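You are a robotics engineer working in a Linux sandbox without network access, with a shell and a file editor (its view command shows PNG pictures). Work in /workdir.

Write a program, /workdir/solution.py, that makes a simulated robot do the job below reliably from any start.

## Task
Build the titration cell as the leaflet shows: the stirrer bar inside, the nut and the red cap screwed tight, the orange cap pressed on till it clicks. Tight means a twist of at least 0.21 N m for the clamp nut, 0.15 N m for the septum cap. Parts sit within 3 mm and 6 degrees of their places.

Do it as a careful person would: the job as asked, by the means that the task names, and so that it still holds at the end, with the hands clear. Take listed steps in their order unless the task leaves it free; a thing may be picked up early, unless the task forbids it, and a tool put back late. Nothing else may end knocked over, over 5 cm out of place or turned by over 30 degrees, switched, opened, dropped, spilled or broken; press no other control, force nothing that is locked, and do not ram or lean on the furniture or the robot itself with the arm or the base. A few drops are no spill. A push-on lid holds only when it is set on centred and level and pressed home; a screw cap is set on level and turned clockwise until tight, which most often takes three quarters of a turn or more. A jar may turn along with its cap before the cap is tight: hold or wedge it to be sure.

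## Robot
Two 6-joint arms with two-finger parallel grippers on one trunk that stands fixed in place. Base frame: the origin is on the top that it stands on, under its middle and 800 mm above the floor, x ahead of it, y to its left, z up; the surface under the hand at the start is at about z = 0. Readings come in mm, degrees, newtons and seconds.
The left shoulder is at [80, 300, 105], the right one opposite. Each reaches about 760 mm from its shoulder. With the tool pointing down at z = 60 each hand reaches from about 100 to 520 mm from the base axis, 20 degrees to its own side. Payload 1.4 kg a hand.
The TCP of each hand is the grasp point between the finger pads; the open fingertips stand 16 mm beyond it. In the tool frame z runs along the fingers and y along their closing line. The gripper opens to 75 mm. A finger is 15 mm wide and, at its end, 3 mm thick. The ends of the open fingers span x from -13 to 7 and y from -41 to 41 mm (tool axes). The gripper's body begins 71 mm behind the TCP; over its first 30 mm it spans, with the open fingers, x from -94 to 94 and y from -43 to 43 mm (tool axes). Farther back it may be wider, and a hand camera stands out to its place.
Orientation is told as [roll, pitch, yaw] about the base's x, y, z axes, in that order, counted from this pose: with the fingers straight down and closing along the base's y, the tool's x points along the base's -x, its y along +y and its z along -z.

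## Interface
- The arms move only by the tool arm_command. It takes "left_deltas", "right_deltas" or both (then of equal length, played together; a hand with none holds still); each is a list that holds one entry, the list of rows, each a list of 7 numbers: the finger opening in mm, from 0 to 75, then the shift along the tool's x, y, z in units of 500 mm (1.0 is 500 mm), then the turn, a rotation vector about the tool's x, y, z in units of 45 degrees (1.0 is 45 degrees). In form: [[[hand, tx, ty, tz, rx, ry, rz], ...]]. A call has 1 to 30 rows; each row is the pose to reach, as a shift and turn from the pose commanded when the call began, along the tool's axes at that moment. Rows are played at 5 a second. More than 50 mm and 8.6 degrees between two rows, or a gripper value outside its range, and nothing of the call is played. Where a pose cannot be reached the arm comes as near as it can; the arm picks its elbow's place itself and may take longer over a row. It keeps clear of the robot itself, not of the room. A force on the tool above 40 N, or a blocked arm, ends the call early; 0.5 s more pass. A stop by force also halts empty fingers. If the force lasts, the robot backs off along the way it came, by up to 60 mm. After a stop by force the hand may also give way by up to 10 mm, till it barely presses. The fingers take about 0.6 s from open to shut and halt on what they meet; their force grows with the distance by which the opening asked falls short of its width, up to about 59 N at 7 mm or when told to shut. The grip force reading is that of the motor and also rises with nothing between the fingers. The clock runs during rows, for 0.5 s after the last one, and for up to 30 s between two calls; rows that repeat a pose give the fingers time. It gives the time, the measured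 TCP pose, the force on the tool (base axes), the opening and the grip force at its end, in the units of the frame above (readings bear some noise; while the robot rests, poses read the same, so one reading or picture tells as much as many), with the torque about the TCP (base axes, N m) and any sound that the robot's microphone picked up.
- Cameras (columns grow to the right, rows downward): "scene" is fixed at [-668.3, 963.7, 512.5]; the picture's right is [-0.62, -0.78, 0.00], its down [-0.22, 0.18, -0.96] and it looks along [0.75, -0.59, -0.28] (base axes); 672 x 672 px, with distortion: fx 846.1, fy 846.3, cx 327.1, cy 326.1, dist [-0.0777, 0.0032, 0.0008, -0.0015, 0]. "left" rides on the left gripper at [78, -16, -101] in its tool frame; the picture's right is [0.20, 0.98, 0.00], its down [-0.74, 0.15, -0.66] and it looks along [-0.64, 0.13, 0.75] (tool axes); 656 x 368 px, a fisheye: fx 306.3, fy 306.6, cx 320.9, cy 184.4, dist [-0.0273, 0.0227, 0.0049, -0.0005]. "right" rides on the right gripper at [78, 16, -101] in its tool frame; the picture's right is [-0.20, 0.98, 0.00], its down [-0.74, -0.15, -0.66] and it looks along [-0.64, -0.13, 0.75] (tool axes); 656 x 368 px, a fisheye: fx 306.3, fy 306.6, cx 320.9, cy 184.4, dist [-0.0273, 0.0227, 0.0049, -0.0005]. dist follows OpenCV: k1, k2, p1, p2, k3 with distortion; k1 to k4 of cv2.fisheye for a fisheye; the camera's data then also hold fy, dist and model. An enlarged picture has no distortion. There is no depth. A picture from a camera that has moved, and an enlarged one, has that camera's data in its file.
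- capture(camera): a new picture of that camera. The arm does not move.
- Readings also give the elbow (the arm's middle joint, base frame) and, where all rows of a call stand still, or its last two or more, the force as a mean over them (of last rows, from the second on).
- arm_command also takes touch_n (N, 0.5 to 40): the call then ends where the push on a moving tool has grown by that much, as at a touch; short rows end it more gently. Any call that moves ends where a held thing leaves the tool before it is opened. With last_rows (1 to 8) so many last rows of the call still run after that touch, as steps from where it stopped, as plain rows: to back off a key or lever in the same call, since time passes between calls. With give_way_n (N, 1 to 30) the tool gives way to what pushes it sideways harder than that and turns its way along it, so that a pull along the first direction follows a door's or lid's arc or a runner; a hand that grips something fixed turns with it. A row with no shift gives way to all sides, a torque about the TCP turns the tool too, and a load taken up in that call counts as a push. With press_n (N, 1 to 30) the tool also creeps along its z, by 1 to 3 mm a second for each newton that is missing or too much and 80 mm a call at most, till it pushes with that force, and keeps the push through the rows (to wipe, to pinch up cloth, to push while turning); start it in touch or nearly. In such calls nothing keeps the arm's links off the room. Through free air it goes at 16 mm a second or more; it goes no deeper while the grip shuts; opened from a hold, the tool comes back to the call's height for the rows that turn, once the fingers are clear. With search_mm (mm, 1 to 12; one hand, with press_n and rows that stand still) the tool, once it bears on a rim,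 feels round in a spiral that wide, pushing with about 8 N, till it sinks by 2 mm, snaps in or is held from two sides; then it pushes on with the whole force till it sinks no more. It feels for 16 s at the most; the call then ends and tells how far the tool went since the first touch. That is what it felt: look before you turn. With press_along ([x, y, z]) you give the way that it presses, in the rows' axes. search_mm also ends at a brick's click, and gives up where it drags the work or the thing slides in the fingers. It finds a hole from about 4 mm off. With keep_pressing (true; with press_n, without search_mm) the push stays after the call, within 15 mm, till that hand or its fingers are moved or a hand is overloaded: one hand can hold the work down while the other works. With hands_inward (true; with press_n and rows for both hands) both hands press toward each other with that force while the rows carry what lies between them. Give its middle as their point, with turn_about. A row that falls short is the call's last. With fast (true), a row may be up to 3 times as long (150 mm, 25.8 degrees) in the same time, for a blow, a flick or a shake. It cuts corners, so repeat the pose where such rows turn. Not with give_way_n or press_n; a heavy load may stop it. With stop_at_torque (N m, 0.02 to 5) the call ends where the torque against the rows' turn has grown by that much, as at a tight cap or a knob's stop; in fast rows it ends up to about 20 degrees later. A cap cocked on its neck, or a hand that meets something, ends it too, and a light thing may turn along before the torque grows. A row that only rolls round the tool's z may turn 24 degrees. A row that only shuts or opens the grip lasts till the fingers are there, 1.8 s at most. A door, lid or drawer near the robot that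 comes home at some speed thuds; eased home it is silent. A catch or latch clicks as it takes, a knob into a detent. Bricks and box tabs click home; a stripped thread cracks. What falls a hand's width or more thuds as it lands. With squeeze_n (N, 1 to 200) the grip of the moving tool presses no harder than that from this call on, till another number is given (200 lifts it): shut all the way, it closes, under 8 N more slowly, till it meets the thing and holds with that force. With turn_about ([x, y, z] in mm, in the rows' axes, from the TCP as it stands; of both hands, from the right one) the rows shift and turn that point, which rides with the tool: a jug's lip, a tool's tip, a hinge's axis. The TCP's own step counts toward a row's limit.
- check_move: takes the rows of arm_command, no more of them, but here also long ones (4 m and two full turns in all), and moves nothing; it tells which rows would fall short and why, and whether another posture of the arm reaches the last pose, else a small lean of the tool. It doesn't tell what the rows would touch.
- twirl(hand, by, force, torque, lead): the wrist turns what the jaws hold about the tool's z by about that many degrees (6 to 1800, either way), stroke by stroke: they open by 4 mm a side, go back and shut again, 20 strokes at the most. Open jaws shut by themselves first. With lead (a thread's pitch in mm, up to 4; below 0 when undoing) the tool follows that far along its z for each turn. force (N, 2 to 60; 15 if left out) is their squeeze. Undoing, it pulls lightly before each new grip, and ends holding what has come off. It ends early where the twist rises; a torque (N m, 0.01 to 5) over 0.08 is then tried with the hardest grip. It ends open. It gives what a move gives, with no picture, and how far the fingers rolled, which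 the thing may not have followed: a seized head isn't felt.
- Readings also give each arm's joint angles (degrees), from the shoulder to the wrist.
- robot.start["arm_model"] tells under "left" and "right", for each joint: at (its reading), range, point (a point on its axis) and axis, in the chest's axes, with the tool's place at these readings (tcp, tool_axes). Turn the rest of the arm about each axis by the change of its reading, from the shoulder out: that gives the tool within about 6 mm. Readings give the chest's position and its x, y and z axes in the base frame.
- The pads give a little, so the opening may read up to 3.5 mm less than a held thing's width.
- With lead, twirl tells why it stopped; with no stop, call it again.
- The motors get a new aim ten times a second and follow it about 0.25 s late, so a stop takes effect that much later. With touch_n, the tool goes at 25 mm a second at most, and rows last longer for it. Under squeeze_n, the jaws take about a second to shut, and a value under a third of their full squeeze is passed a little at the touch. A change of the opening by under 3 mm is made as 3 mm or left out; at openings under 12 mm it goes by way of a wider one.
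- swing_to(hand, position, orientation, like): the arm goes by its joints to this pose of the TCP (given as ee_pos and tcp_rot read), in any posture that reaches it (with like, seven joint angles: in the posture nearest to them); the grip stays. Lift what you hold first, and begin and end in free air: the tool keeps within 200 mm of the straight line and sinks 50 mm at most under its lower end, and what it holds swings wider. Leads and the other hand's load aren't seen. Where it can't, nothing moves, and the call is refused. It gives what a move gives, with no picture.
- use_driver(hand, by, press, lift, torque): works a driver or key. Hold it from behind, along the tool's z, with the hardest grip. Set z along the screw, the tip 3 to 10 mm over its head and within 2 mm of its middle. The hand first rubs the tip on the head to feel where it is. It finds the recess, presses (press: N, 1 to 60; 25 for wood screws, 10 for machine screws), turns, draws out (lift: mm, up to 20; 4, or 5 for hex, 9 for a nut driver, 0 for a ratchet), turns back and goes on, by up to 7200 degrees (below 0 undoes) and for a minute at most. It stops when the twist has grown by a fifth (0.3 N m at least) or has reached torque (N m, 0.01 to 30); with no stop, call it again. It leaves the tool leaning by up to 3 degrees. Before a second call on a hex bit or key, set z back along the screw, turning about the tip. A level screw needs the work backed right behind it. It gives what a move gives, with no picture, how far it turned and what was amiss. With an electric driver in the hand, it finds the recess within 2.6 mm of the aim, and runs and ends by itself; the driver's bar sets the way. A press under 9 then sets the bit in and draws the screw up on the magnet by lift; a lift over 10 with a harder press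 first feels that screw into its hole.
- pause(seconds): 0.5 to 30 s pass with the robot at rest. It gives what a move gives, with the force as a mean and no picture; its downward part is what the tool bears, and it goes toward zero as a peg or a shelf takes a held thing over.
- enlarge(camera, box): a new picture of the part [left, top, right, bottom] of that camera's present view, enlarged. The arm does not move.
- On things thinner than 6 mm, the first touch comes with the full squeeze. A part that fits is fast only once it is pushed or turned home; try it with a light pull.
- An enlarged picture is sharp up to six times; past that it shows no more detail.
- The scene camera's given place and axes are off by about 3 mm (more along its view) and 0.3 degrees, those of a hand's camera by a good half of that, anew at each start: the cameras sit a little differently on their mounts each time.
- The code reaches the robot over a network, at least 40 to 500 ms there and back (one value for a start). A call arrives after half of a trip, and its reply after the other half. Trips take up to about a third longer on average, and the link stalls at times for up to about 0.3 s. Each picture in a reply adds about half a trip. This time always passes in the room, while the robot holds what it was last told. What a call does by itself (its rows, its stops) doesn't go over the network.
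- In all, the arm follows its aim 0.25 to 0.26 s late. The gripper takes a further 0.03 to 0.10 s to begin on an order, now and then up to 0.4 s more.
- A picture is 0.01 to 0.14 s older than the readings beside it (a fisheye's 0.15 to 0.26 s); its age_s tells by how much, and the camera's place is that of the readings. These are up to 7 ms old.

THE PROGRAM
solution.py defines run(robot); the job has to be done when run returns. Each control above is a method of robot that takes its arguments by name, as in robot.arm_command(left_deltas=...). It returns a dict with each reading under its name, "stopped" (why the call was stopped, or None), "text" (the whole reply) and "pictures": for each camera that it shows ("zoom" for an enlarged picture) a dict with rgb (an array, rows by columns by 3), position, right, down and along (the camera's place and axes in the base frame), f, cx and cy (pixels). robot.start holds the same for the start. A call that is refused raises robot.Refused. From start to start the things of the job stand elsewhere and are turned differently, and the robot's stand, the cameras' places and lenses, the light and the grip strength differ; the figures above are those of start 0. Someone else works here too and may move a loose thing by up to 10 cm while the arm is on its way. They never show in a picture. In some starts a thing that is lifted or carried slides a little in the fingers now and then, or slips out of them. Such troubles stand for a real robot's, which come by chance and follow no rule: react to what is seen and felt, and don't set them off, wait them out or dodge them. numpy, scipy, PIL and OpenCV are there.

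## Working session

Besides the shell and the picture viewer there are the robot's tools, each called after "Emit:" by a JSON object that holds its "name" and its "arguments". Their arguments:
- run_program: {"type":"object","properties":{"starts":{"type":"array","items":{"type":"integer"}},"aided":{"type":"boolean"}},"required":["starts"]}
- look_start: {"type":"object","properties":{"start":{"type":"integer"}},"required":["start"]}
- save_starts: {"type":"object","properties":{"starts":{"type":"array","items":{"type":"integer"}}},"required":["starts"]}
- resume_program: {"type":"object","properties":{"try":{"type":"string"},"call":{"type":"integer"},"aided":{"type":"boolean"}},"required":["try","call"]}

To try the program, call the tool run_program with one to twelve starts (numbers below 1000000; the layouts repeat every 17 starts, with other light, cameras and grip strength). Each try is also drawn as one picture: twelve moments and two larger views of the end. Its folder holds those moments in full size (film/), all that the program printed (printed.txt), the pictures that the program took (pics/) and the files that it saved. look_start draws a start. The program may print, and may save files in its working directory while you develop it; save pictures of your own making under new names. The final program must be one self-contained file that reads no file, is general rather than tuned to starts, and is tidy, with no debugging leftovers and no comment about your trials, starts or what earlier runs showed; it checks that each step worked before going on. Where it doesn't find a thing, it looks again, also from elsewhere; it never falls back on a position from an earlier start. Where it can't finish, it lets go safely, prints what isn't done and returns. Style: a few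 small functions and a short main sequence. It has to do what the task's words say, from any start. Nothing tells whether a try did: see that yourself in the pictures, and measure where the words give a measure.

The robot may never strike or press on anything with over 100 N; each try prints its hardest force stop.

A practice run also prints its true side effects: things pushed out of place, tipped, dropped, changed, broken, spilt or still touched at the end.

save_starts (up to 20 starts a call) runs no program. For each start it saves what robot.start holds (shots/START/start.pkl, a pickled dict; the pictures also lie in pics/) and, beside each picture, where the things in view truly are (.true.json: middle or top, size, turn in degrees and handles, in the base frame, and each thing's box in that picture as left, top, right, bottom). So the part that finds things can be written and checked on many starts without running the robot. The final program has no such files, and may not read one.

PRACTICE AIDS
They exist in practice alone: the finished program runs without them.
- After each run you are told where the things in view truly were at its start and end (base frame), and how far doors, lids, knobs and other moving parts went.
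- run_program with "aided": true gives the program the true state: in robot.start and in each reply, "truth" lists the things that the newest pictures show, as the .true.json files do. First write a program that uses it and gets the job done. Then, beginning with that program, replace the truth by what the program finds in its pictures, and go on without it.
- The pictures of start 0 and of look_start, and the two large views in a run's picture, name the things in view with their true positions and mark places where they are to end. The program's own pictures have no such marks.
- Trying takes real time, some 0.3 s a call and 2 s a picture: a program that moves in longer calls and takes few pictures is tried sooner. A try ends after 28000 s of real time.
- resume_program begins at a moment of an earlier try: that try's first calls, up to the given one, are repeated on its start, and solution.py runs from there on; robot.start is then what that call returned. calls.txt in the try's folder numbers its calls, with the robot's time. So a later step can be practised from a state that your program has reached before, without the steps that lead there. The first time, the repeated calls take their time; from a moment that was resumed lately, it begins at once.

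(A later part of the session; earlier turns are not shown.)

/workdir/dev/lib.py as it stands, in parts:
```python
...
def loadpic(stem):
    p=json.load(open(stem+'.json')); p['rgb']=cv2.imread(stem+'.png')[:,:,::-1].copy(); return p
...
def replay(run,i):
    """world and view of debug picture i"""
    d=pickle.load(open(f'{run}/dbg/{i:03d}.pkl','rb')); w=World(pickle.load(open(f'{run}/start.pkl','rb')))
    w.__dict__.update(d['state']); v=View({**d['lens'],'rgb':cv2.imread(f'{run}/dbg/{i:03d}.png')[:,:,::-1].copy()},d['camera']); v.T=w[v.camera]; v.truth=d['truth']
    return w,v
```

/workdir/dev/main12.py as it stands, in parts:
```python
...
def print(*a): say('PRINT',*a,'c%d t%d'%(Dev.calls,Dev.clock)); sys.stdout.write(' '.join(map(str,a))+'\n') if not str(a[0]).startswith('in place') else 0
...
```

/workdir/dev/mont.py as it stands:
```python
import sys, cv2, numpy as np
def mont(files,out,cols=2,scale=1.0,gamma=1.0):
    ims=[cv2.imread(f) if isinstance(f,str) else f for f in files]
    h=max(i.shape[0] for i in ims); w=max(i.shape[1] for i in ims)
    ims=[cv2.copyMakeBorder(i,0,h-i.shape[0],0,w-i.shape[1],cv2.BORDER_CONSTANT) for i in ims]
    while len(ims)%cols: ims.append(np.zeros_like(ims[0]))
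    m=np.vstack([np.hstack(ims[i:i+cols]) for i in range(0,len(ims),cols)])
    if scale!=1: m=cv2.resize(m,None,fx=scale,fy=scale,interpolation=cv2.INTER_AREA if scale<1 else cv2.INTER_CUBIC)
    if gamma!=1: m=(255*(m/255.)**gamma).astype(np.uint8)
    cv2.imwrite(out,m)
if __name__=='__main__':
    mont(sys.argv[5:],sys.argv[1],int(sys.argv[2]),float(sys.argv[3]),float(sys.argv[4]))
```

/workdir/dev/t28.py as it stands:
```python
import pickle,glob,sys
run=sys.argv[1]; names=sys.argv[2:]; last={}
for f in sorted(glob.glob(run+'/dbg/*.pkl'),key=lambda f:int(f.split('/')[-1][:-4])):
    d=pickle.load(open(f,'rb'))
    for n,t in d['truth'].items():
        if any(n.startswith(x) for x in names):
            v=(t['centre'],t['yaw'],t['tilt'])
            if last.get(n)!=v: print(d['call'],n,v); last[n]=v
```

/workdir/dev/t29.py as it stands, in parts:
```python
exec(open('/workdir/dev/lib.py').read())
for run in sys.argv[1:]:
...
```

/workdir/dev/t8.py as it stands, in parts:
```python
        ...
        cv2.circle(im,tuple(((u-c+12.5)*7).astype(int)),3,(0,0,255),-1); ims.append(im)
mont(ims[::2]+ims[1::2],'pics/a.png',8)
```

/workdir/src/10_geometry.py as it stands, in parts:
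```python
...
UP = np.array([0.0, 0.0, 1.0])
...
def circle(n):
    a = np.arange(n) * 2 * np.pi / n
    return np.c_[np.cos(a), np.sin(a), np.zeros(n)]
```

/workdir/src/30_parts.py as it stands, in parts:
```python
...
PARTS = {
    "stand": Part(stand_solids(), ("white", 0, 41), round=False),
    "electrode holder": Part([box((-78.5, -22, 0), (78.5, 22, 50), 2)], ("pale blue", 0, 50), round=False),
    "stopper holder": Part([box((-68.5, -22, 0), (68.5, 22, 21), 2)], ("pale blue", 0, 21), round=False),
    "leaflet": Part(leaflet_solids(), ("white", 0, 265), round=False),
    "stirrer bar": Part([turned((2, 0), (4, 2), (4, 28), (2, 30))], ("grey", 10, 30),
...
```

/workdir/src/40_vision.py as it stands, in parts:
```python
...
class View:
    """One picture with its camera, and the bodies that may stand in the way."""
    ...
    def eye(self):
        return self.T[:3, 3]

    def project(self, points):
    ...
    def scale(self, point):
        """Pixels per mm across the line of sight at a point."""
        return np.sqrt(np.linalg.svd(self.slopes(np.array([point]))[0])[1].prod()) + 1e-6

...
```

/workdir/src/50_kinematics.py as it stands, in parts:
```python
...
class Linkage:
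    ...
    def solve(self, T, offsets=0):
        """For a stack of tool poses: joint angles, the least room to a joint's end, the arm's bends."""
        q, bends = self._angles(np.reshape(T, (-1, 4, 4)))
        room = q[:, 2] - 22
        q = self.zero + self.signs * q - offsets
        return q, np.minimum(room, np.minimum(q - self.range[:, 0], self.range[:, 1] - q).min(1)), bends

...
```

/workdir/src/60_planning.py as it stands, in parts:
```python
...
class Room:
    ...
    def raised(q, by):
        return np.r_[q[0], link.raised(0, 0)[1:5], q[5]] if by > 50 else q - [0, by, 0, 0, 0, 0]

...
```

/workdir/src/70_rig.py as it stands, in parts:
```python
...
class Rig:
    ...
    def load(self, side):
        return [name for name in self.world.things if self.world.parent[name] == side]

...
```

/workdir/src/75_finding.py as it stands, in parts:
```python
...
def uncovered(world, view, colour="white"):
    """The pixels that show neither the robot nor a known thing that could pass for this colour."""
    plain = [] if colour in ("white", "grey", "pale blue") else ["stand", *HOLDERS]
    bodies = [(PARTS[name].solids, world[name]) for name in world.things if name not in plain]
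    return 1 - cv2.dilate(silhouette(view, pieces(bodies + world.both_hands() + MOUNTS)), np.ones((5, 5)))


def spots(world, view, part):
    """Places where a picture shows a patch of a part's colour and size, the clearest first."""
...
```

```bash
cd /workdir; sed -n '254,266p' runs/018_start123/calls.txt | cut -c1-260; cat > dev/t30.py <<'E'
exec(open('/workdir/dev/lib.py').read())
run='runs/018_start123'
for i in range(161,170):
    w,v=replay(run,i); L=w.links['left']
    print(i,pickle.load(open(f'{run}/dbg/{i:03d}.pkl','rb'))['call'],L.solve(w.read['left'])[0],L.solve(w.read['left'])[1],w.read['left'][:3,3])
print(L.range,L.zero,L.raised(0,0),w.flaws['left'][:6])
E
python3 dev/t30.py; grep -n '   !' runs/018_start125/log.txt runs/018_start131/log.txt runs/017*/log.txt runs/013*/log.txt| cut -c1-230 | grep -v 'torque grew' | head -40
```

```text
254 480.4 s arm_command
255 480.6 s capture
256 488.5 s arm_command
257 488.7 s capture
258 495.9 s arm_command
259 502.7 s arm_command
260 506.2 s arm_command
261 506.4 s capture
262 508.0 s arm_command
263 508.2 s capture
264 510.0 s arm_command
265 510.1 s capture
266 512.2 s arm_command
161 242 [[ 11.02  -2.46  93.92  75.12  42.28 -73.75]] [12.88] [329.8 151.2 208.5]
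162 246 [[ 65.77   4.71  91.85  72.03 109.68  62.4 ]] [15.97] [208.8  16.  156.9]
163 248 [[ 46.92  -3.91 100.85  68.63  68.96 -56.47]] [19.37] [238.8  71.5 157.6]
164 250 [[ -3.7  -17.39 120.    68.61  53.68 -77.08]] [19.39] [282.6 250.5 129.9]
165 252 [[ 75.95  34.99  56.9   76.72 122.61  71.98]] [11.28] [ 222.2 -124.9  138.6]
166 255 [[ 56.8   18.52  75.24  68.53  71.19 -46.51]] [19.47] [257.6 -44.8 159.7]
167 257 [[103.49   1.03  69.57  43.68 107.41  14.02]] [33.83] [  -2.8 -130.5  371.1]
168 261 [[  78.08  -48.05  128.29  136.17   67.73 -138.59]] [-48.17] [ 12.1 351.7 170.3]
169 263 [[  76.81  -47.56  127.82  134.64   68.38 -137.76]] [-46.64] [ 14.7 344.8 168.7]
[[-148.  173.]
 [ -88.  118.]
 [   2.  175.]
 [ -88.   88.]
 [   2.  178.]
 [-118.  118.]] [  0.01   0.    13.75 -13.75  90.     0.01] [  0.01 -20.    95.75  75.25  90.     0.01] [-0.11 -0.19 -0.33  0.58  1.39  0.81]
runs/018_start125/log.txt:632:   ! 1127 ['heard: snap']
runs/018_start125/log.txt:753:   ! 1238 ['right hand out of reach, approached as far as the arm can: row 15 (row 15: joint 4 at its end (1 is at the shoulder); short by 5.0 mm and 2.0 degrees)']
runs/018_start125/log.txt:755:   ! 1239 ['right hand out of reach, approached as far as the arm can: row 1 (row 1: joint 4 at its end (1 is at the shoulder); short by 5.0 mm and 0.0 degrees)']
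runs/018_start125/log.txt:762:   ! 1241 ['right hand out of reach, approached as far as the arm can: row 3 (row 3: joint 4 at its end (1 is at the shoulder); short by 6.0 mm and 2.0 degrees)']
runs/018_start125/log.txt:769:   ! 1244 ['right hand out of reach, approached as far as the arm can: row 2 (row 2: joint 4 at its end (1 is at the shoulder); short by 5.0 mm and 0.0 degrees)']
runs/018_start125/log.txt:771:   ! 1245 ['right hand out of reach, approached as far as the arm can: row 1 (row 1: joint 4 at its end (1 is at the shoulder); short by 7.0 mm and 1.0 degrees)']
runs/018_start125/log.txt:775:   ! 1247 ['right hand out of reach, approached as far as the arm can: row 1 (row 1: joint 4 at its end (1 is at the shoulder); short by 7.0 mm and 1.0 degrees)']
runs/018_start125/log.txt:779:   ! 1249 ['right hand out of reach, approached as far as the arm can: row 1 (row 1: joint 4 at its end (1 is at the shoulder); short by 7.0 mm and 1.0 degrees)']
runs/018_start125/log.txt:783:   ! 1251 ['right hand out of reach, approached as far as the arm can: row 1 (row 1: joint 4 at its end (1 is at the shoulder); short by 6.0 mm and 1.0 degrees)']
runs/018_start125/log.txt:801:   ! 1259 ['right hand out of reach, approached as far as the arm can: row 5 (row 5: joint 4 at its end (1 is at the shoulder); short by 5.0 mm and 2.0 degrees)']
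runs/018_start125/log.txt:803:   ! 1260 ['right hand out of reach, approached as far as the arm can: row 1 (row 1: joint 4 at its end (1 is at the shoulder); short by 12.0 mm and 1.0 degrees)']
runs/018_start125/log.txt:810:   ! 1262 ['right hand out of reach, approached as far as the arm can: row 2 (row 2: joint 4 at its end (1 is at the shoulder); short by 6.0 mm and 2.0 degrees)']
runs/018_start125/log.txt:818:   ! 1265 ['right hand out of reach, approached as far as the arm can: row 1 (row 1: joint 4 at its end (1 is at the shoulder); short by 5.0 mm and 2.0 degrees)']
runs/018_start125/log.txt:826:   ! 1268 ['right hand out of reach, approached as far as the arm can: row 1 (row 1: joint 4 at its end (1 is at the shoulder); short by 6.0 mm and 2.0 degrees)']
runs/018_start125/log.txt:834:   ! 1271 ['right hand out of reach, approached as far as the arm can: row 1 (row 1: joint 4 at its end (1 is at the shoulder); short by 6.0 mm and 2.0 degrees)']
runs/018_start125/log.txt:842:   ! 1274 ['right hand out of reach, approached as far as the arm can: row 1 (row 1: joint 4 at its end (1 is at the shoulder); short by 6.0 mm and 2.0 degrees)']
runs/018_start125/log.txt:850:   ! 1277 ['right hand out of reach, approached as far as the arm can: row 1 (row 1: joint 4 at its end (1 is at the shoulder); short by 4.0 mm and 0.0 degrees)']
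runs/018_start125/log.txt:853:   ! 1281 ['right hand out of reach, approached as far as the arm can: row 1 (row 1: joint 4 at its end (1 is at the shoulder); short by 4.0 mm and 0.0 degrees)']
runs/018_start125/log.txt:855:   ! 1282 ['right hand out of reach, approached as far as the arm can: row 1 (row 1: joint 4 at its end (1 is at the shoulder); short by 11.0 mm and 1.0 degrees)']
runs/018_start125/log.txt:857:   ! 1283 ['right hand out of reach, approached as far as the arm can: row 1 (row 1: joint 4 at its end (1 is at the shoulder); short by 18.0 mm and 1.0 degrees)']
runs/018_start125/log.txt:859:   ! 1284 ['right hand out of reach, approached as far as the arm can: row 1 (row 1: joint 4 at its end (1 is at the shoulder); short by 18.0 mm and 1.0 degrees)']
runs/018_start125/log.txt:862:   ! 1290 ['right hand out of reach, approached as far as the arm can: row 29 (row 29: joint 6 at its end (1 is at the shoulder); short by 9.0 mm and 1.0 degrees)']
runs/018_start125/log.txt:863:   ! 1291 ['right hand out of reach, approached as far as the arm can: row 1 (row 1: joint 6 at its end (1 is at the shoulder); short by 13.0 mm and 1.0 degrees)']
runs/018_start125/log.txt:865:   ! 1295 ['right hand out of reach, approached as far as the arm can: row 5 (row 5: joint 4, 6 at its end (1 is at the shoulder); short by 6.0 mm and 0.0 degrees)']
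runs/018_start125/log.txt:866:   ! 1298 ['right hand out of reach, approached as far as the arm can: row 30 (row 30: joint 6 at its end (1 is at the shoulder); short by 17.0 mm and 1.0 degrees)']
runs/018_start125/log.txt:867:   ! 1299 ['right hand out of reach, approached as far as the arm can: row 1 (row 1: joint 6 at its end (1 is at the shoulder); short by 14.0 mm and 1.0 degrees)']
runs/018_start125/log.txt:869:   ! 1303 ['right hand out of reach, approached as far as the arm can: row 5 (row 5: joint 4, 6 at its end (1 is at the shoulder); short by 7.0 mm and 0.0 degrees)']
runs/018_start125/log.txt:870:   ! 1305 ['right hand out of reach, approached as far as the arm can: row 30 (row 30: joint 6 at its end (1 is at the shoulder); short by 17.0 mm and 1.0 degrees)']
runs/018_start125/log.txt:871:   ! 1306 ['right hand out of reach, approached as far as the arm can: row 1 (row 1: joint 6 at its end (1 is at the shoulder); short by 14.0 mm and 1.0 degrees)']
runs/018_start125/log.txt:873:   ! 1310 ['right hand out of reach, approached as far as the arm can: row 5 (row 5: joint 4, 6 at its end (1 is at the shoulder); short by 7.0 mm and 0.0 degrees)']
runs/018_start125/log.txt:874:   ! 1312 ['right hand out of reach, approached as far as the arm can: row 30 (row 30: joint 6 at its end (1 is at the shoulder); short by 16.0 mm and 1.0 degrees)']
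runs/018_start125/log.txt:875:   ! 1313 ['right hand out of reach, approached as far as the arm can: row 1 (row 1: joint 6 at its end (1 is at the shoulder); short by 15.0 mm and 1.0 degrees)']
runs/018_start125/log.txt:878:   ! 1317 ['right hand out of reach, approached as far as the arm can: row 5 (row 5: joint 4, 6 at its end (1 is at the shoulder); short by 7.0 mm and 0.0 degrees)']
runs/018_start125/log.txt:879:   ! 1319 ['right hand out of reach, approached as far as the arm can: row 30 (row 30: joint 6 at its end (1 is at the shoulder); short by 14.0 mm and 1.0 degrees)']
runs/018_start125/log.txt:880:   ! 1320 ['right hand out of reach, approached as far as the arm can: row 1 (row 1: joint 6 at its end (1 is at the shoulder); short by 14.0 mm and 1.0 degrees)']
runs/018_start131/log.txt:592:   ! 1055 ['heard: snap']
runs/018_start131/log.txt:759:   ! 1212 ['stops so far: 1', 'stopped in row 7 (left hand): the arm was blocked; the commanded pose is now the measured one']
runs/018_start131/log.txt:760:   ! 1213 ['stops so far: 1']
runs/018_start131/log.txt:761:   ! 1214 ['stops so far: 1']
runs/018_start131/log.txt:763:   ! 1215 ['stops so far: 1']
```

View /workdir/runs/018_start131/film.png

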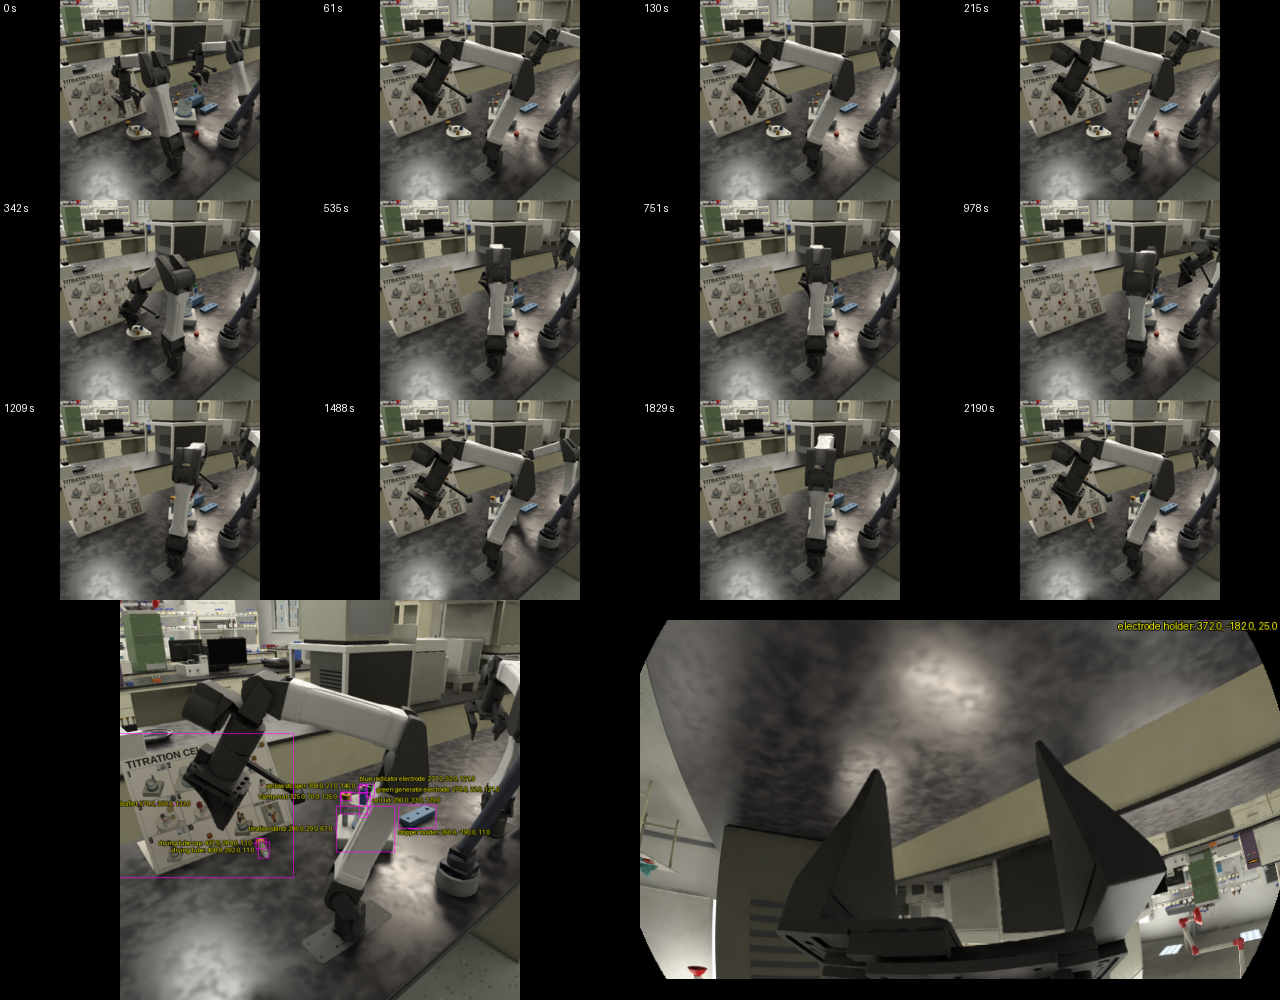

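```bash
cd /workdir; python3 - <<'E'
import cv2,numpy as np
ims=[cv2.imread(f'shots/{s}/pics/000_scene.png') for s in (1,2,3)]
ims=[(255*(i[:,336:]/255.)**.6).astype(np.uint8) for i in ims]
cv2.imwrite('pics/pole.png',np.hstack(ims))
E
ls shots/1/pics; cat shots/1/pics/000_scene.json | head -c 600; ls runs/018_start123/dbg | sed -n '1,3p'
```

```text
000_left.json
000_left.png
000_left.true.json
000_right.json
000_right.png
000_right.true.json
000_scene.json
000_scene.png
000_scene.true.json
{"position": [102.8, 702.1, 838.4], "right": [-0.9755, -0.22, 0.0], "down": [-0.161, 0.7139, -0.6815], "along": [0.1499, -0.6648, -0.7318], "f": 626.3, "cx": 327.1, "cy": 326.1, "fy": 626.4, "dist": [-0.0777, 0.0032, 0.0008, -0.0015, 0], "model": "radial", "age_s": 0.046}001.pkl
001.png
002.jpg
```

View /workdir/pics/pole.png

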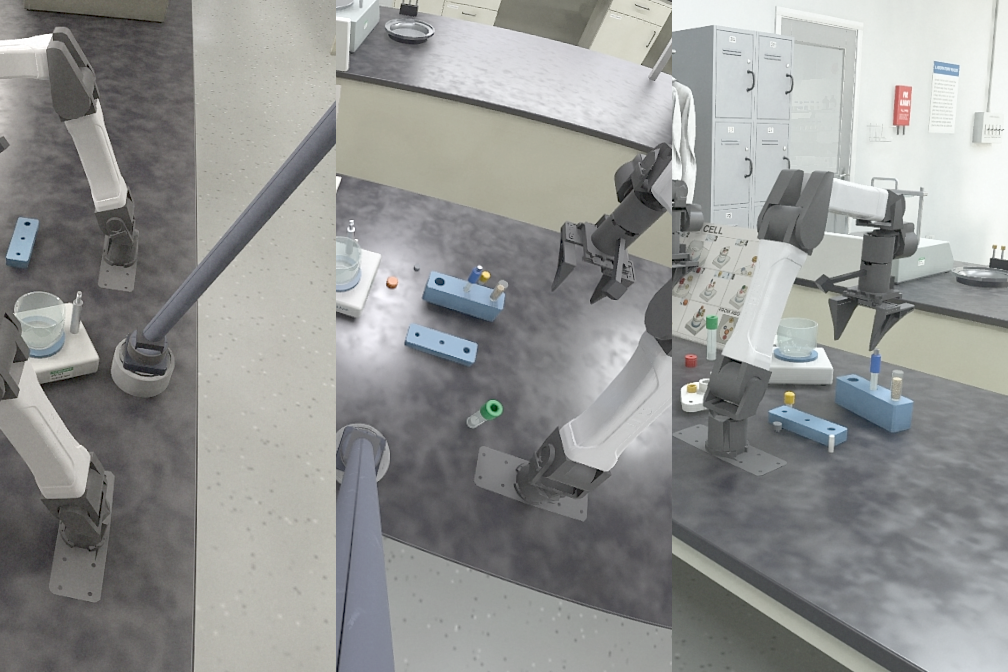

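```bash
cd /workdir; cat > dev/t31.py <<'E'
exec(open('/workdir/dev/lib.py').read())
from scipy.optimize import least_squares
v=View(loadpic('shots/1/pics/000_scene'))
for uv in [(484,338),(560,248),(660,130),(654,122),(666,138)]:
    r=least_squares(lambda p:v.project(np.array([p[0],0,p[1]]))-uv,[0,200]); print(uv,r.x, v.scale(np.array([r.x[0],0,r.x[1]])))
E
python3 dev/t31.py
```

```text
(484, 338) [ 3.44 97.44] 0.6326620598226296
(560, 248) [-63.67 296.86] 0.7543230949581988
(660, 130) [-129.08  485.31] 0.9223723619824894
(654, 122) [-119.3   493.93] 0.9288703266882593
(666, 138) [-139.01  476.58] 0.9158943079707091
```

```bash
cd /workdir; grep -n -E "left the tool|thud|slipped" runs/*/log.txt runs/*/printed.txt 2>/dev/null | cut -c1-220 | head -20; grep -c . runs/01[124578]*/calls.txt; grep -E '^==' runs/01[245]*/log.txt | cut -c1-80 | head -40
```

```text
runs/012_start6/log.txt:37:   ! 106 ['stopped in row 7 (left hand): the held thing left the tool; the commanded pose is now the measured one']
runs/012_start6/log.txt:70:   ! 150 ['stopped in row 5 (left hand): the held thing left the tool; the commanded pose is now the measured one']
runs/015_start1/log.txt:547:   ! 903 ['heard: thud']
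runs/015_start6/log.txt:13:   ! 38 ['stopped in row 9 (left hand): the held thing left the tool; the commanded pose is now the measured one']
runs/015_start6/log.txt:14:MISHAP the lid slipped out of the fingers
runs/015_start6/log.txt:322:   ! 496 ['heard: thud', 'stopped in row 8 (left hand): the held thing left the tool; the commanded pose is now the measured one']
runs/015_start6/log.txt:323:MISHAP the red cap slipped out of the fingers
runs/011_start6/calls.txt:134
runs/012_start6/calls.txt:588
runs/014_start12/calls.txt:104
runs/014_start6/calls.txt:100
runs/015_start1/calls.txt:991
runs/015_start12/calls.txt:731
runs/015_start6/calls.txt:1086
runs/017_start121/calls.txt:116
runs/017_start123/calls.txt:267
runs/018_start123/calls.txt:316
runs/018_start125/calls.txt:1320
runs/018_start131/calls.txt:1229
runs/012_start6/log.txt:== lid
runs/012_start6/log.txt:== clamp nut
runs/012_start6/log.txt:== septum
runs/012_start6/log.txt:== red cap
runs/014_start12/log.txt:== stirrer bar
runs/014_start12/log.txt:== septum
runs/014_start12/log.txt:== yellow stopper
runs/014_start12/log.txt:== blue electrode
runs/014_start12/log.txt:== drying tube
runs/014_start12/log.txt:== green electrode
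runs/014_start12/log.txt:== clamp nut
runs/014_start12/log.txt:== red cap
runs/014_start12/log.txt:== orange cap
runs/014_start6/log.txt:== stirrer bar
runs/014_start6/log.txt:== septum
runs/014_start6/log.txt:== yellow stopper
runs/014_start6/log.txt:== blue electrode
runs/014_start6/log.txt:== drying tube
runs/014_start6/log.txt:== green electrode
runs/014_start6/log.txt:== clamp nut
runs/014_start6/log.txt:== red cap
runs/014_start6/log.txt:== orange cap
runs/015_start1/log.txt:== lid
runs/015_start1/log.txt:== clamp nut
runs/015_start1/log.txt:== septum
runs/015_start1/log.txt:== red cap
runs/015_start1/log.txt:== red cap
runs/015_start1/log.txt:== yellow stopper
runs/015_start1/log.txt:== blue electrode
runs/015_start1/log.txt:== green electrode
runs/015_start1/log.txt:== drying tube
runs/015_start1/log.txt:== orange cap
runs/015_start12/log.txt:== lid
runs/015_start12/log.txt:== clamp nut
runs/015_start12/log.txt:== septum
runs/015_start12/log.txt:== red cap
runs/015_start12/log.txt:== yellow stopper
runs/015_start12/log.txt:== blue electrode
runs/015_start12/log.txt:== green electrode
runs/015_start12/log.txt:== drying tube
```

```bash
cd /workdir; grep -n -B1 -A6 'align c182' runs/018_start131/log.txt | cut -c1-150; grep -n -A8 '== lid' runs/018_start131/log.txt | cut -c1-120;  grep -n -A14 'align c239' runs/018_start131/log.txt | head -3 | cut -c1-120; grep -n 'stand' runs/018_start131/log.txt | sed -n '10,30p' | cut -c1-120
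```

```text
51-  p113 r stirrer bar 0.59 [ 0.1  0.1 -0.   0.1 -0.   0.1] chi 0 est-true [ 6.6 -7.7  0.3] 20
52:  align c182 off seat [-0.2 -0.3 51. ] tilt 0.1 lag [0. 0. 0. 0. 0. 0.] F [1.4, 0.9, 1.0] [-0.04, 0.0, 0.01] q4 77 g 6.8
53-truth {'name': 'stirrer bar', 'centre': [270.0, 23.0, 50.0], 'size': [8.0, 8.0, 30.0], 'yaw': -88.0, 'tilt': 90, 'foot_top_z': [45.0, 55.0]}
54-PRINT in place: stirrer bar c185 t297
55-== lid c185
56-plan left lean 34 stop None
57-  p114 l lid 0.78 [-1.   0.4 -0.3  0.6 -0.1  0.2] chi 3 est-true [12.  -7.2 -0.8] 0
58-  p115 l lid 0.81 [-0.2 -0.4 -0.1  0.2 -0.  -0.1] chi 2 est-true [11.7 -7.2 -0.8] 0
55:== lid c185
56-plan left lean 34 stop None
57-  p114 l lid 0.78 [-1.   0.4 -0.3  0.6 -0.1  0.2] chi 3 est-true [12.  -7.2 -0.8] 0
58-  p115 l lid 0.81 [-0.2 -0.4 -0.1  0.2 -0.  -0.1] chi 2 est-true [11.7 -7.2 -0.8] 0
59-  p116 l lid 0.78 [-0.2 -0.3  0.1  0.1 -0.   0.1] chi 1 est-true [11.7 -7.2 -0.8] 0
60-  p117 l lid 0.77 [-0.7 -0.1  0.3  0.   0.1  0.5] chi 2 est-true [11.8 -6.6 -0.2] 1
61-held [45.9 10.3 24.7] [-0.6 -0.  -0.8] 15.0
62-  p118 r stand 0.71 [-0.7  0.3 -2.6 -0.1  0.1 -0.1] chi 2 est-true [ 5.6 -7.7 -0.6] 0
63-hands ['right', 'left']
73:  align c239 off seat [ 1.7 -1.  25.3] tilt 0.3 lag [-1.4  0.9 -0.2  0.1  0.2 -0.2] F [0.3, -0.6, -1.4] [-0.05, 0.05,
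74-  lower c244 off seat [-0.1 -1.9  0.3] tilt 0.4 lag [-0.   1.8 -3.4  0.3 -0.1 -0.3] F [0.4, -1.2, 0.8] [0.16, -0.05, 
75-  p125 r stand 0.62 [ 0.4  0.7 -0.4 -0.   0.   0. ] chi 0 est-true [ 5.9 -6.9 -0.6] 0
38:  p107 l stand 0.68 [-2.1 -3.4 -0.2 -0.1  0.3 -0.5] chi 4 est-true [ 6.2 -7.4 -0.6] 0
40:  p108 l stand 0.69 [-0.1 -1.  -0.5 -0.1  0.  -0.2] chi 1 est-true [ 6.2 -7.4 -0.6] 0
42:  p109 r stand 0.73 [-1.3  0.6  1.   0.4 -0.1 -0.5] chi 10 est-true [ 6.3 -7.4 -0.6] 0
44:  p110 l stand 0.69 [ 0.5 -1.1 -0.7 -0.   0.1 -0.1] chi 1 est-true [ 5.7 -7.6 -0.6] 0
46:  p111 r stand 0.75 [ 0.2 -0.7  1.   0.1 -0.2 -0.1] chi 6 est-true [ 5.8 -7.6 -0.6] 0
48:  p112 l stand 0.68 [ 0.7 -1.3 -0.9 -0.   0.1 -0.1] chi 2 est-true [ 5.7 -7.6 -0.6] 0
50:  p113 r stand 0.76 [ 0.2 -0.6  1.   0.1 -0.1 -0. ] chi 4 est-true [ 5.8 -7.7 -0.6] 0
62:  p118 r stand 0.71 [-0.7  0.3 -2.6 -0.1  0.1 -0.1] chi 2 est-true [ 5.6 -7.7 -0.6] 0
64:  p119 r stand 0.69 [ 0.8  0.6 -0.6  0.  -0.  -0.1] chi 2 est-true [ 5.9 -7.  -0.6] 0
67:  p121 r stand 0.69 [ 0.5  0.3 -0.4 -0.  -0.  -0. ] chi 1 est-true [ 5.8 -6.9 -0.6] 0
70:  p123 r stand 0.71 [-0.1  0.3 -0.2 -0.   0.   0. ] chi 0 est-true [ 5.9 -6.9 -0.6] 0
75:  p125 r stand 0.62 [ 0.4  0.7 -0.4 -0.   0.   0. ] chi 0 est-true [ 5.9 -6.9 -0.6] 0
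80:  p127 r stand 0.63 [ 0.2  0.4 -0.2  0.   0.   0. ] chi 0 est-true [ 5.9 -6.9 -0.6] 0
86:  p129 r stand 0.63 [ 0.3  0.3 -0.2  0.   0.  -0. ] chi 0 est-true [ 5.9 -6.8 -0.6] 0
90:  p131 r stand 0.63 [ 0.2  0.2 -0.2 -0.   0.  -0.1] chi 0 est-true [ 5.9 -6.8 -0.6] 0
402:  p231 l stand 0.63 [ 2.2 -1.  -0.6  0.2 -0.   0.6] chi 13 est-true [ 4.1 -7.2 -0.5] 0
410:  p233 l stand 0.65 [ 1.3 -0.5 -0.5  0.1  0.   0.4] chi 8 est-true [ 4.3 -7.1 -0.5] 0
418:  p235 l stand 0.66 [ 0.7 -0.8 -0.4  0.1  0.1  0.2] chi 3 est-true [ 4.4 -7.1 -0.5] 0
425:  p237 l stand 0.65 [ 0.8 -0.4 -0.4  0.1  0.1  0.3] chi 4 est-true [ 4.4 -7.2 -0.5] 0
```

```bash
cd /workdir; sed -n '8,16p;314,330p' runs/015_start6/log.txt | cut -c1-200; python3 dev/t28.py runs/015_start6 red lid | head -12;  sed -n '30,38p;62,72p' runs/012_start6/log.txt | cut -c1-200; sed -n '541,550p' runs/015_start1/log.txt | cut -c1-160
```

```text
  p5 l lid 0.82 [ 1.5  0.9 -2.   0.3  0.6 -0.8] chi 7 est-true [ 0.   0.  -0.8] 0
  p6 l lid 0.83 [-0.5 -0.4  0.2 -0.   0.1 -0. ] chi 4 est-true [ 0.1  0.1 -0.9] 0
  p7 l lid 0.83 [-0.2 -0.3  0.  -0.   0.1 -0. ] chi 2 est-true [ 0.1  0.  -0.8] 0
  p8 l lid 0.82 [ 0.7  0.4 -0.   0.1  0.  -0.5] chi 2 est-true [-0.7 -0.3 -0.5] 2
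left None held [-11.4 -10.9  56.5] [-0.5 -0.  -0.9] 15.0
   ! 38 ['stopped in row 9 (left hand): the held thing left the tool; the commanded pose is now the measured one']
MISHAP the lid slipped out of the fingers
truth {'name': 'cell lid', 'centre': [336.0, 106.0, 24.0], 'size': [98.0, 130.0, 47.0], 'yaw': 154.0, 'tilt': 0, 'foot_top_z': [0.0, 47.0]}
== lid
  end c470 off seat [-0.4 -0.   0.1] tilt 0.3 lag [ 0.2  1.6 -6.  -1.   0.8  0.5] F [-1.1, 0.1, -0.9] [0.05, -0.02, 0.0] q4 75 g 27.0
truth {'name': 'septum', 'centre': [342.0, -49.0, 154.0], 'size': [15.0, 15.0, 16.0], 'yaw': 156.0, 'tilt': 0, 'foot_top_z': [146.0, 162.0]}
== red cap
  p66 l red cap 0.80 [ 0.2  2.  -1.7 -0.1  0.   0.1] chi 6 est-true [ 0.   0.  -0.5] 0
  p67 l red cap 0.78 [ 0.4 -0.4 -1.3 -0.   0.2 -0. ] chi 6 est-true [-0.1  0.5 -0.6] 0
  p68 l red cap 0.78 [ 0.3 -0.4  0.  -0.1  0.2 -0. ] chi 2 est-true [-0.1  0.4 -0.6] 0
  p69 l red cap 0.82 [ 0.8 -0.1 -0.2 -0.2  0.1 -0. ] chi 1 est-true [ 0.1 -0.1 -1.7] 1
left None held [ 7.4  0.  24.4] [-0.5  0.  -0.9] 24.0
   ! 496 ['heard: thud', 'stopped in row 8 (left hand): the held thing left the tool; the commanded pose is now the measured one']
MISHAP the red cap slipped out of the fingers
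truth {'name': 'septum cap', 'centre': [444.0, 155.0, 11.0], 'size': [25.0, 25.0, 21.0], 'yaw': 34.0, 'tilt': 0, 'foot_top_z': [0.0, 21.0]}
== red cap
  p71 l red cap 0.81 [ 0.8  0.8 -2.6 -0.2 -0.1  0. ] chi 3 est-true [ 0.   0.  -0.5] 0
  p72 l red cap 0.78 [ 0.5 -0.9 -0.7  0.1  0.2 -0. ] chi 6 est-true [-0.2  0.6 -1.4] 0
  p73 l red cap 0.78 [ 0.3 -0.7 -0.2  0.1  0.2 -0. ] chi 6 est-true [-0.1  0.3 -1.7] 0
  p74 l red cap 0.39 [ 0.4 -0.1  0.4 -0.1  0.1 -0. ] chi 2 est-true [-0.5  0.2 -1.7] 0
left None held [ 8.4  0.  22.6] [-0.5  0.  -0.9] 23.6
7 lid ([339.0, 112.0, 24.0], -162.0, 0)
7 red cap ([437.0, 162.0, 11.0], -22.0, 0)
36 lid ([332.0, 116.0, 54.0], -163.0, 2)
44 lid ([336.0, 106.0, 24.0], 154.0, 0)
64 lid ([334.0, 102.0, 59.0], 153.0, 1)
73 lid ([355.0, -92.0, 162.0], -166.0, 1)
79 lid ([355.0, -92.0, 154.0], -166.0, 0)
86 lid ([355.0, -93.0, 156.0], -166.0, 0)
98 lid ([355.0, -93.0, 129.0], -166.0, 0)
154 lid ([355.0, -94.0, 129.0], -165.0, 0)
159 lid ([356.0, -94.0, 129.0], -166.0, 0)
168 lid ([355.0, -94.0, 129.0], -165.0, 0)
  p16 r stand 0.69 [ 0.1 -0.2 -0.1 -0.  -0.   0. ] chi 0 est-true [ 1.  -0.  -0.5] 0
  p16 r lid 0.76 [ 0.6 -0.4 -0.4  0.1 -0.  -0.1] chi 2 est-true [0.  1.3 0.1] 0
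  end c79 off seat [-0.6 -0.1 -0. ] tilt 0.1 lag [ 0.1  0.5 -6.3 -0.9  1.4  0.1] F [-0.9, -0.8, -1.3] [0.03, -0.01, 0.02] g 27.9
== clamp nut
  p17 l clamp nut 0.66 [-0.1 -2.2  1.1  0.1  0.3  0.1] chi 3 est-true [ 0.   0.  -0.5] 0
  p18 l clamp nut 0.70 [ 0.3  0.8  1.  -0.   0.2  0. ] chi 6 est-true [-0.1 -0.1 -0.5] 0
  p19 l clamp nut 0.71 [-0.   0.5  0.3 -0.1  0.2  0. ] chi 1 est-true [-0.  -0.1 -0.4] 0
   ! 106 ['stopped in row 7 (left hand): the held thing left the tool; the commanded pose is now the measured one']
  p20 l clamp nut 0.19 [1.1 0.  0.1 0.3 0.4 0. ] chi 3 est-true [-0.1 -4.4 21.6] 0
  turn -9 c141 off seat [ 1.3 -1.3  0.5] tilt 0.4 lag [-1.6  1.4 -1.7  0.4  0.3 -0.6] F [-1.5, 0.2, -0.1] [-0.01, 0.0, 0.06] g 0.0
  turn -19 c142 off seat [ 0.8 -1.3  0.2] tilt 0.3 lag [-1.4  1.2 -1.4  0.2  0.1 -0.6] F [-1.3, 2.0, -0.3] [-0.01, -0.03, 0.04] g 0.0
  turn -29 c143 off seat [ 1.4 -2.1  0.4] tilt 0.2 lag [-2.2  2.  -1.6  0.1  0.2 -0.5] F [0.3, -0.3, 2.5] [0.03, 0.02, 0.01] g 0.0
   ! 145 ['left hand out of reach, approached as far as the arm can: row 16 (row 16: the arm would meet the other arm; short by 1.0 mm and 7.0 degrees)']
   ! 146 ['left hand out of reach, approached as far as the arm can: row 2 (row 2: the arm would meet the other arm; short by 4.0 mm and 6.0 degrees)']
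  p27 l lid 0.77 [-3.7 -0.5  0.3  0.2 -0.1  0.2] chi 17 est-true [1.5 0.7 0. ] 0
  p27 l clamp nut 0.15 [ 0.8 -0.4  2.5 -0.3  0.1 -0. ] chi 14 est-true [178.  -55.6 126.5] 0
range 80 10
   ! 150 ['stopped in row 5 (left hand): the held thing left the tool; the commanded pose is now the measured one']
  turn -38 c150 off seat [1.1 1.4 2.8] tilt 1.3 lag [0. 0. 0. 0. 0. 0.] F [0.6, -0.2, 0.9] [-0.03, 0.0, 0.0] g 0.0
  turn -48 c151 off seat [1.4 0.3 2.4] tilt 1.8 lag [-0.1  1.   0.3 -0.3  0.3 -0.1] F [1.1, -0.9, 1.4] [0.01, 0.0, 0.02] g 0.0
  p152 l green electrode 0.31 [ 0.2 -1.2 -0.3 -0.4 -0.1  0.1] chi 2 est-true [ 2.8 -6.3 24.8] 0
  p152 l drying tube 0.51 [-0.8  1.  -0.  -0.4  0.3 -0. ] chi 3 est-true [ 3.  -3.2  1. ] 3
  seen c895 off seat [  0.4   2.  -10.5] tilt 0.2 lag [-0.8 -1.9 -1.4 -0.8  0.5  0.1] F [-0.3, -0.6, -2.0] [0.02, -0.04, -0.01] q4 64 g 17.9
  pressed 5 c897 off seat [ -1.2   2.1 -10.3] tilt 0.1 lag [ 0.6 -2.1 -1.6 -0.7  0.4  0. ] F [1.0, 0.3, 2.3] [0.02, 0.01, -0.02] q4 64 g 17.9
  pressed 10 c899 off seat [ -0.8   0.9 -10.3] tilt 0.3 lag [ 0.1 -1.  -1.6 -0.6  0.2  0.3] F [-0.6, -1.0, -0.5] [0.05, 0.01, 0.01] q4 65 g 17.9
  pressed 20 c901 off seat [ -1.2   1.1 -10. ] tilt 0.4 lag [ 0.3 -1.3 -1.8 -0.5  0.1  0. ] F [0.4, -1.2, 0.2] [0.02, 0.0, 0.01] q4 65 g 17.9
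   ! 903 ['heard: thud']
  p153 l lid 0.17 [-0.8  2.8 -1.4 -0.2  0.2 -0.4] chi 15 est-true [ 3.2 -4.  21.7] 0
  p153 l green electrode 0.25 [ 0.2 -1.5 -0.6 -0.2  0.   0.1] chi 2 est-true [ 2.9 -6.6 24.8] 0
  p153 l drying tube 0.21 [ 1.4 -0.  -1.5 -1.3  4.6  0.1] chi 13 est-true [ 117.4 -158.9  193.1] 90
```

```bash
cd /workdir; cat > dev/t32.py <<'E'
exec(open('/workdir/dev/lib.py').read())
run='runs/018_start123'; ims=[]
for i in range(162,168):
    w,v=replay(run,i); sp=spots(w,v,PARTS['stand']); print(i,v.rgb.shape,v.eye.round(),sp[:4].round().tolist())
    im=v.rgb[:,:,::-1].copy(); free=uncovered(w,v); im[free==0]//=2
    for s in sp[:5]: cv2.circle(im,tuple(int(x) for x in v.project(s)),5,(0,0,255),-1)
    ims.append(im)
mont(ims,'pics/a.png',2)
E
python3 dev/t32.py
```

```text
162 (368, 656, 3) [101.   3. 218.] [[289.0, 29.0, 21.0], [511.0, -59.0, 21.0], [555.0, -207.0, 21.0], [275.0, -311.0, 21.0]]
163 (368, 656, 3) [254. 188. 217.] [[659.0, -30.0, 21.0], [127.0, -104.0, 21.0], [452.0, -281.0, 21.0], [393.0, -45.0, 21.0]]
164 (368, 656, 3) [234. 369. 165.] [[349.0, 133.0, 21.0], [659.0, 15.0, 21.0], [112.0, 15.0, 21.0]]
165 (368, 656, 3) [ 104. -140.  172.] [[245.0, 74.0, 21.0], [555.0, -192.0, 21.0], [659.0, 59.0, 21.0]]
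166 (368, 656, 3) [274.  71. 216.] [[659.0, -133.0, 21.0], [156.0, -74.0, 21.0], [422.0, -148.0, 21.0], [378.0, -414.0, 21.0]]
167 (368, 656, 3) [-39. -14. 339.] []
```

View /workdir/pics/a.png

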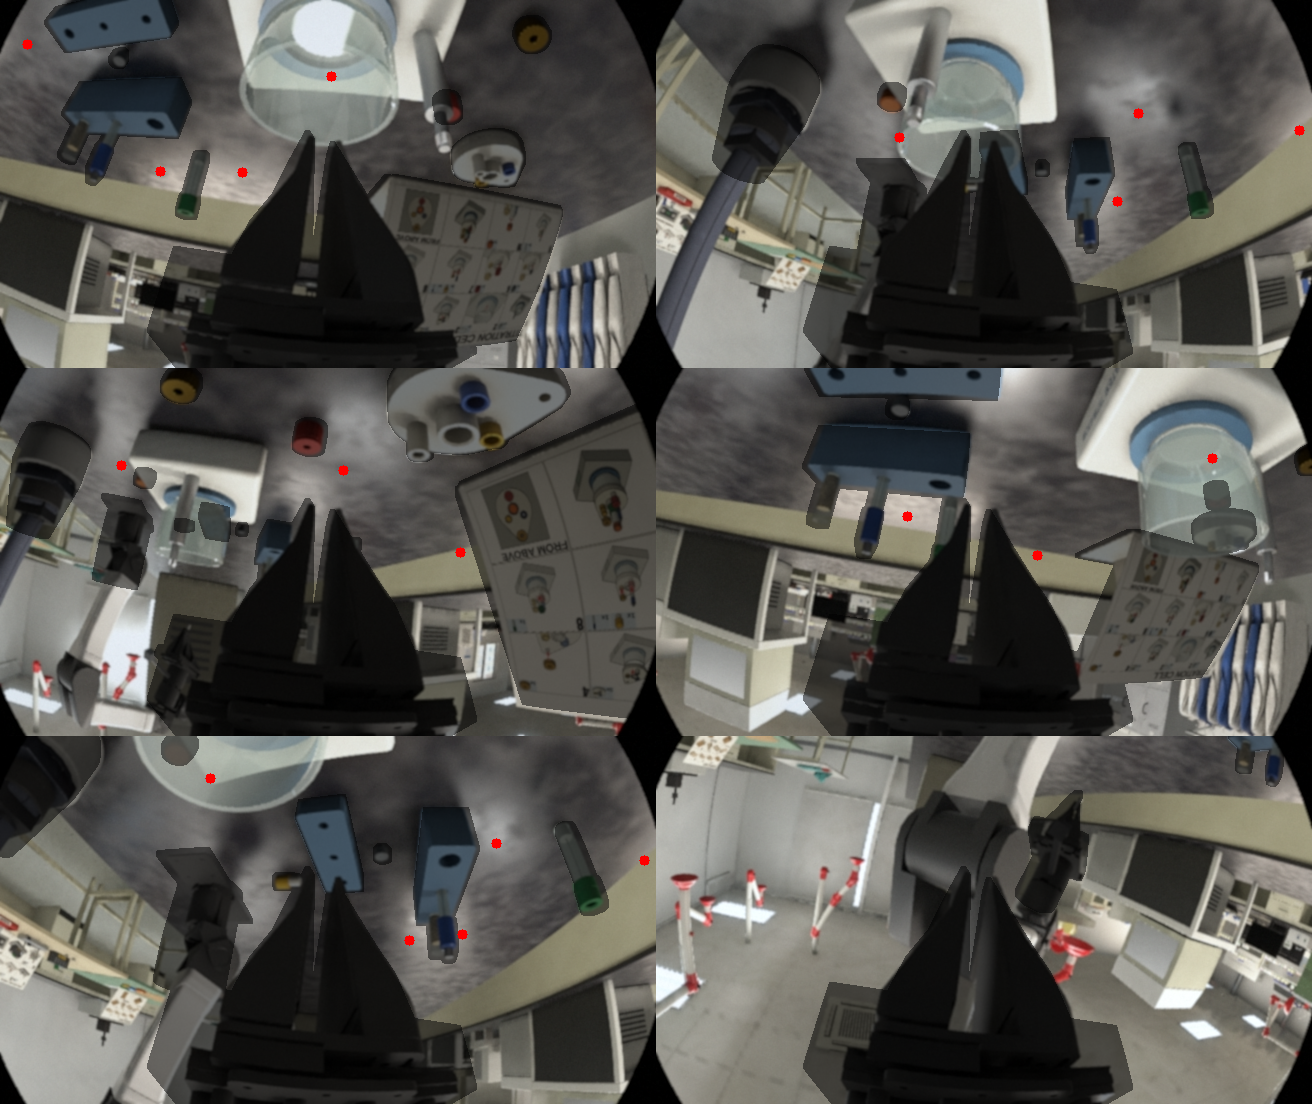

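```bash
cd /workdir; cat > dev/t33.py <<'E'
exec(open('/workdir/dev/lib.py').read())
ims=[]
for run,ids in (('runs/018_start131',(118,120)),('runs/018_start125',None)):
    if ids is None:
        import re
        L=open(run+'/log.txt').read(); L=L[L.index('== lid'):]; ids=[int(x) for x in re.findall(r'p(\d+) . stand',L)[:2]]
    for i in ids:
        w,v=replay(run,i); c=w['stand'][:3,3]+UP*60; uv=v.project(c); h=70*v.scale(c); px=400; k=px/2/h
        M=np.array([[k,0,-k*uv[0]+px/2],[0,k,-k*uv[1]+px/2]]); ims.append(cv2.warpAffine(v.rgb[:,:,::-1],M,(px,px)))
        print(i,v.eye,c)
mont(ims,'pics/a.png',4)
E
python3 dev/t33.py
```

```text
118 [ 215.38 -248.19  232.03] [284.53  14.42  59.96]
120 [305.07 112.49 224.91] [284.93  15.23  59.98]
125 [ 60.23  91.96 260.44] [358.97 -82.32  59.87]
126 [ 58.7   92.92 258.06] [358.56 -82.2   59.89]
```

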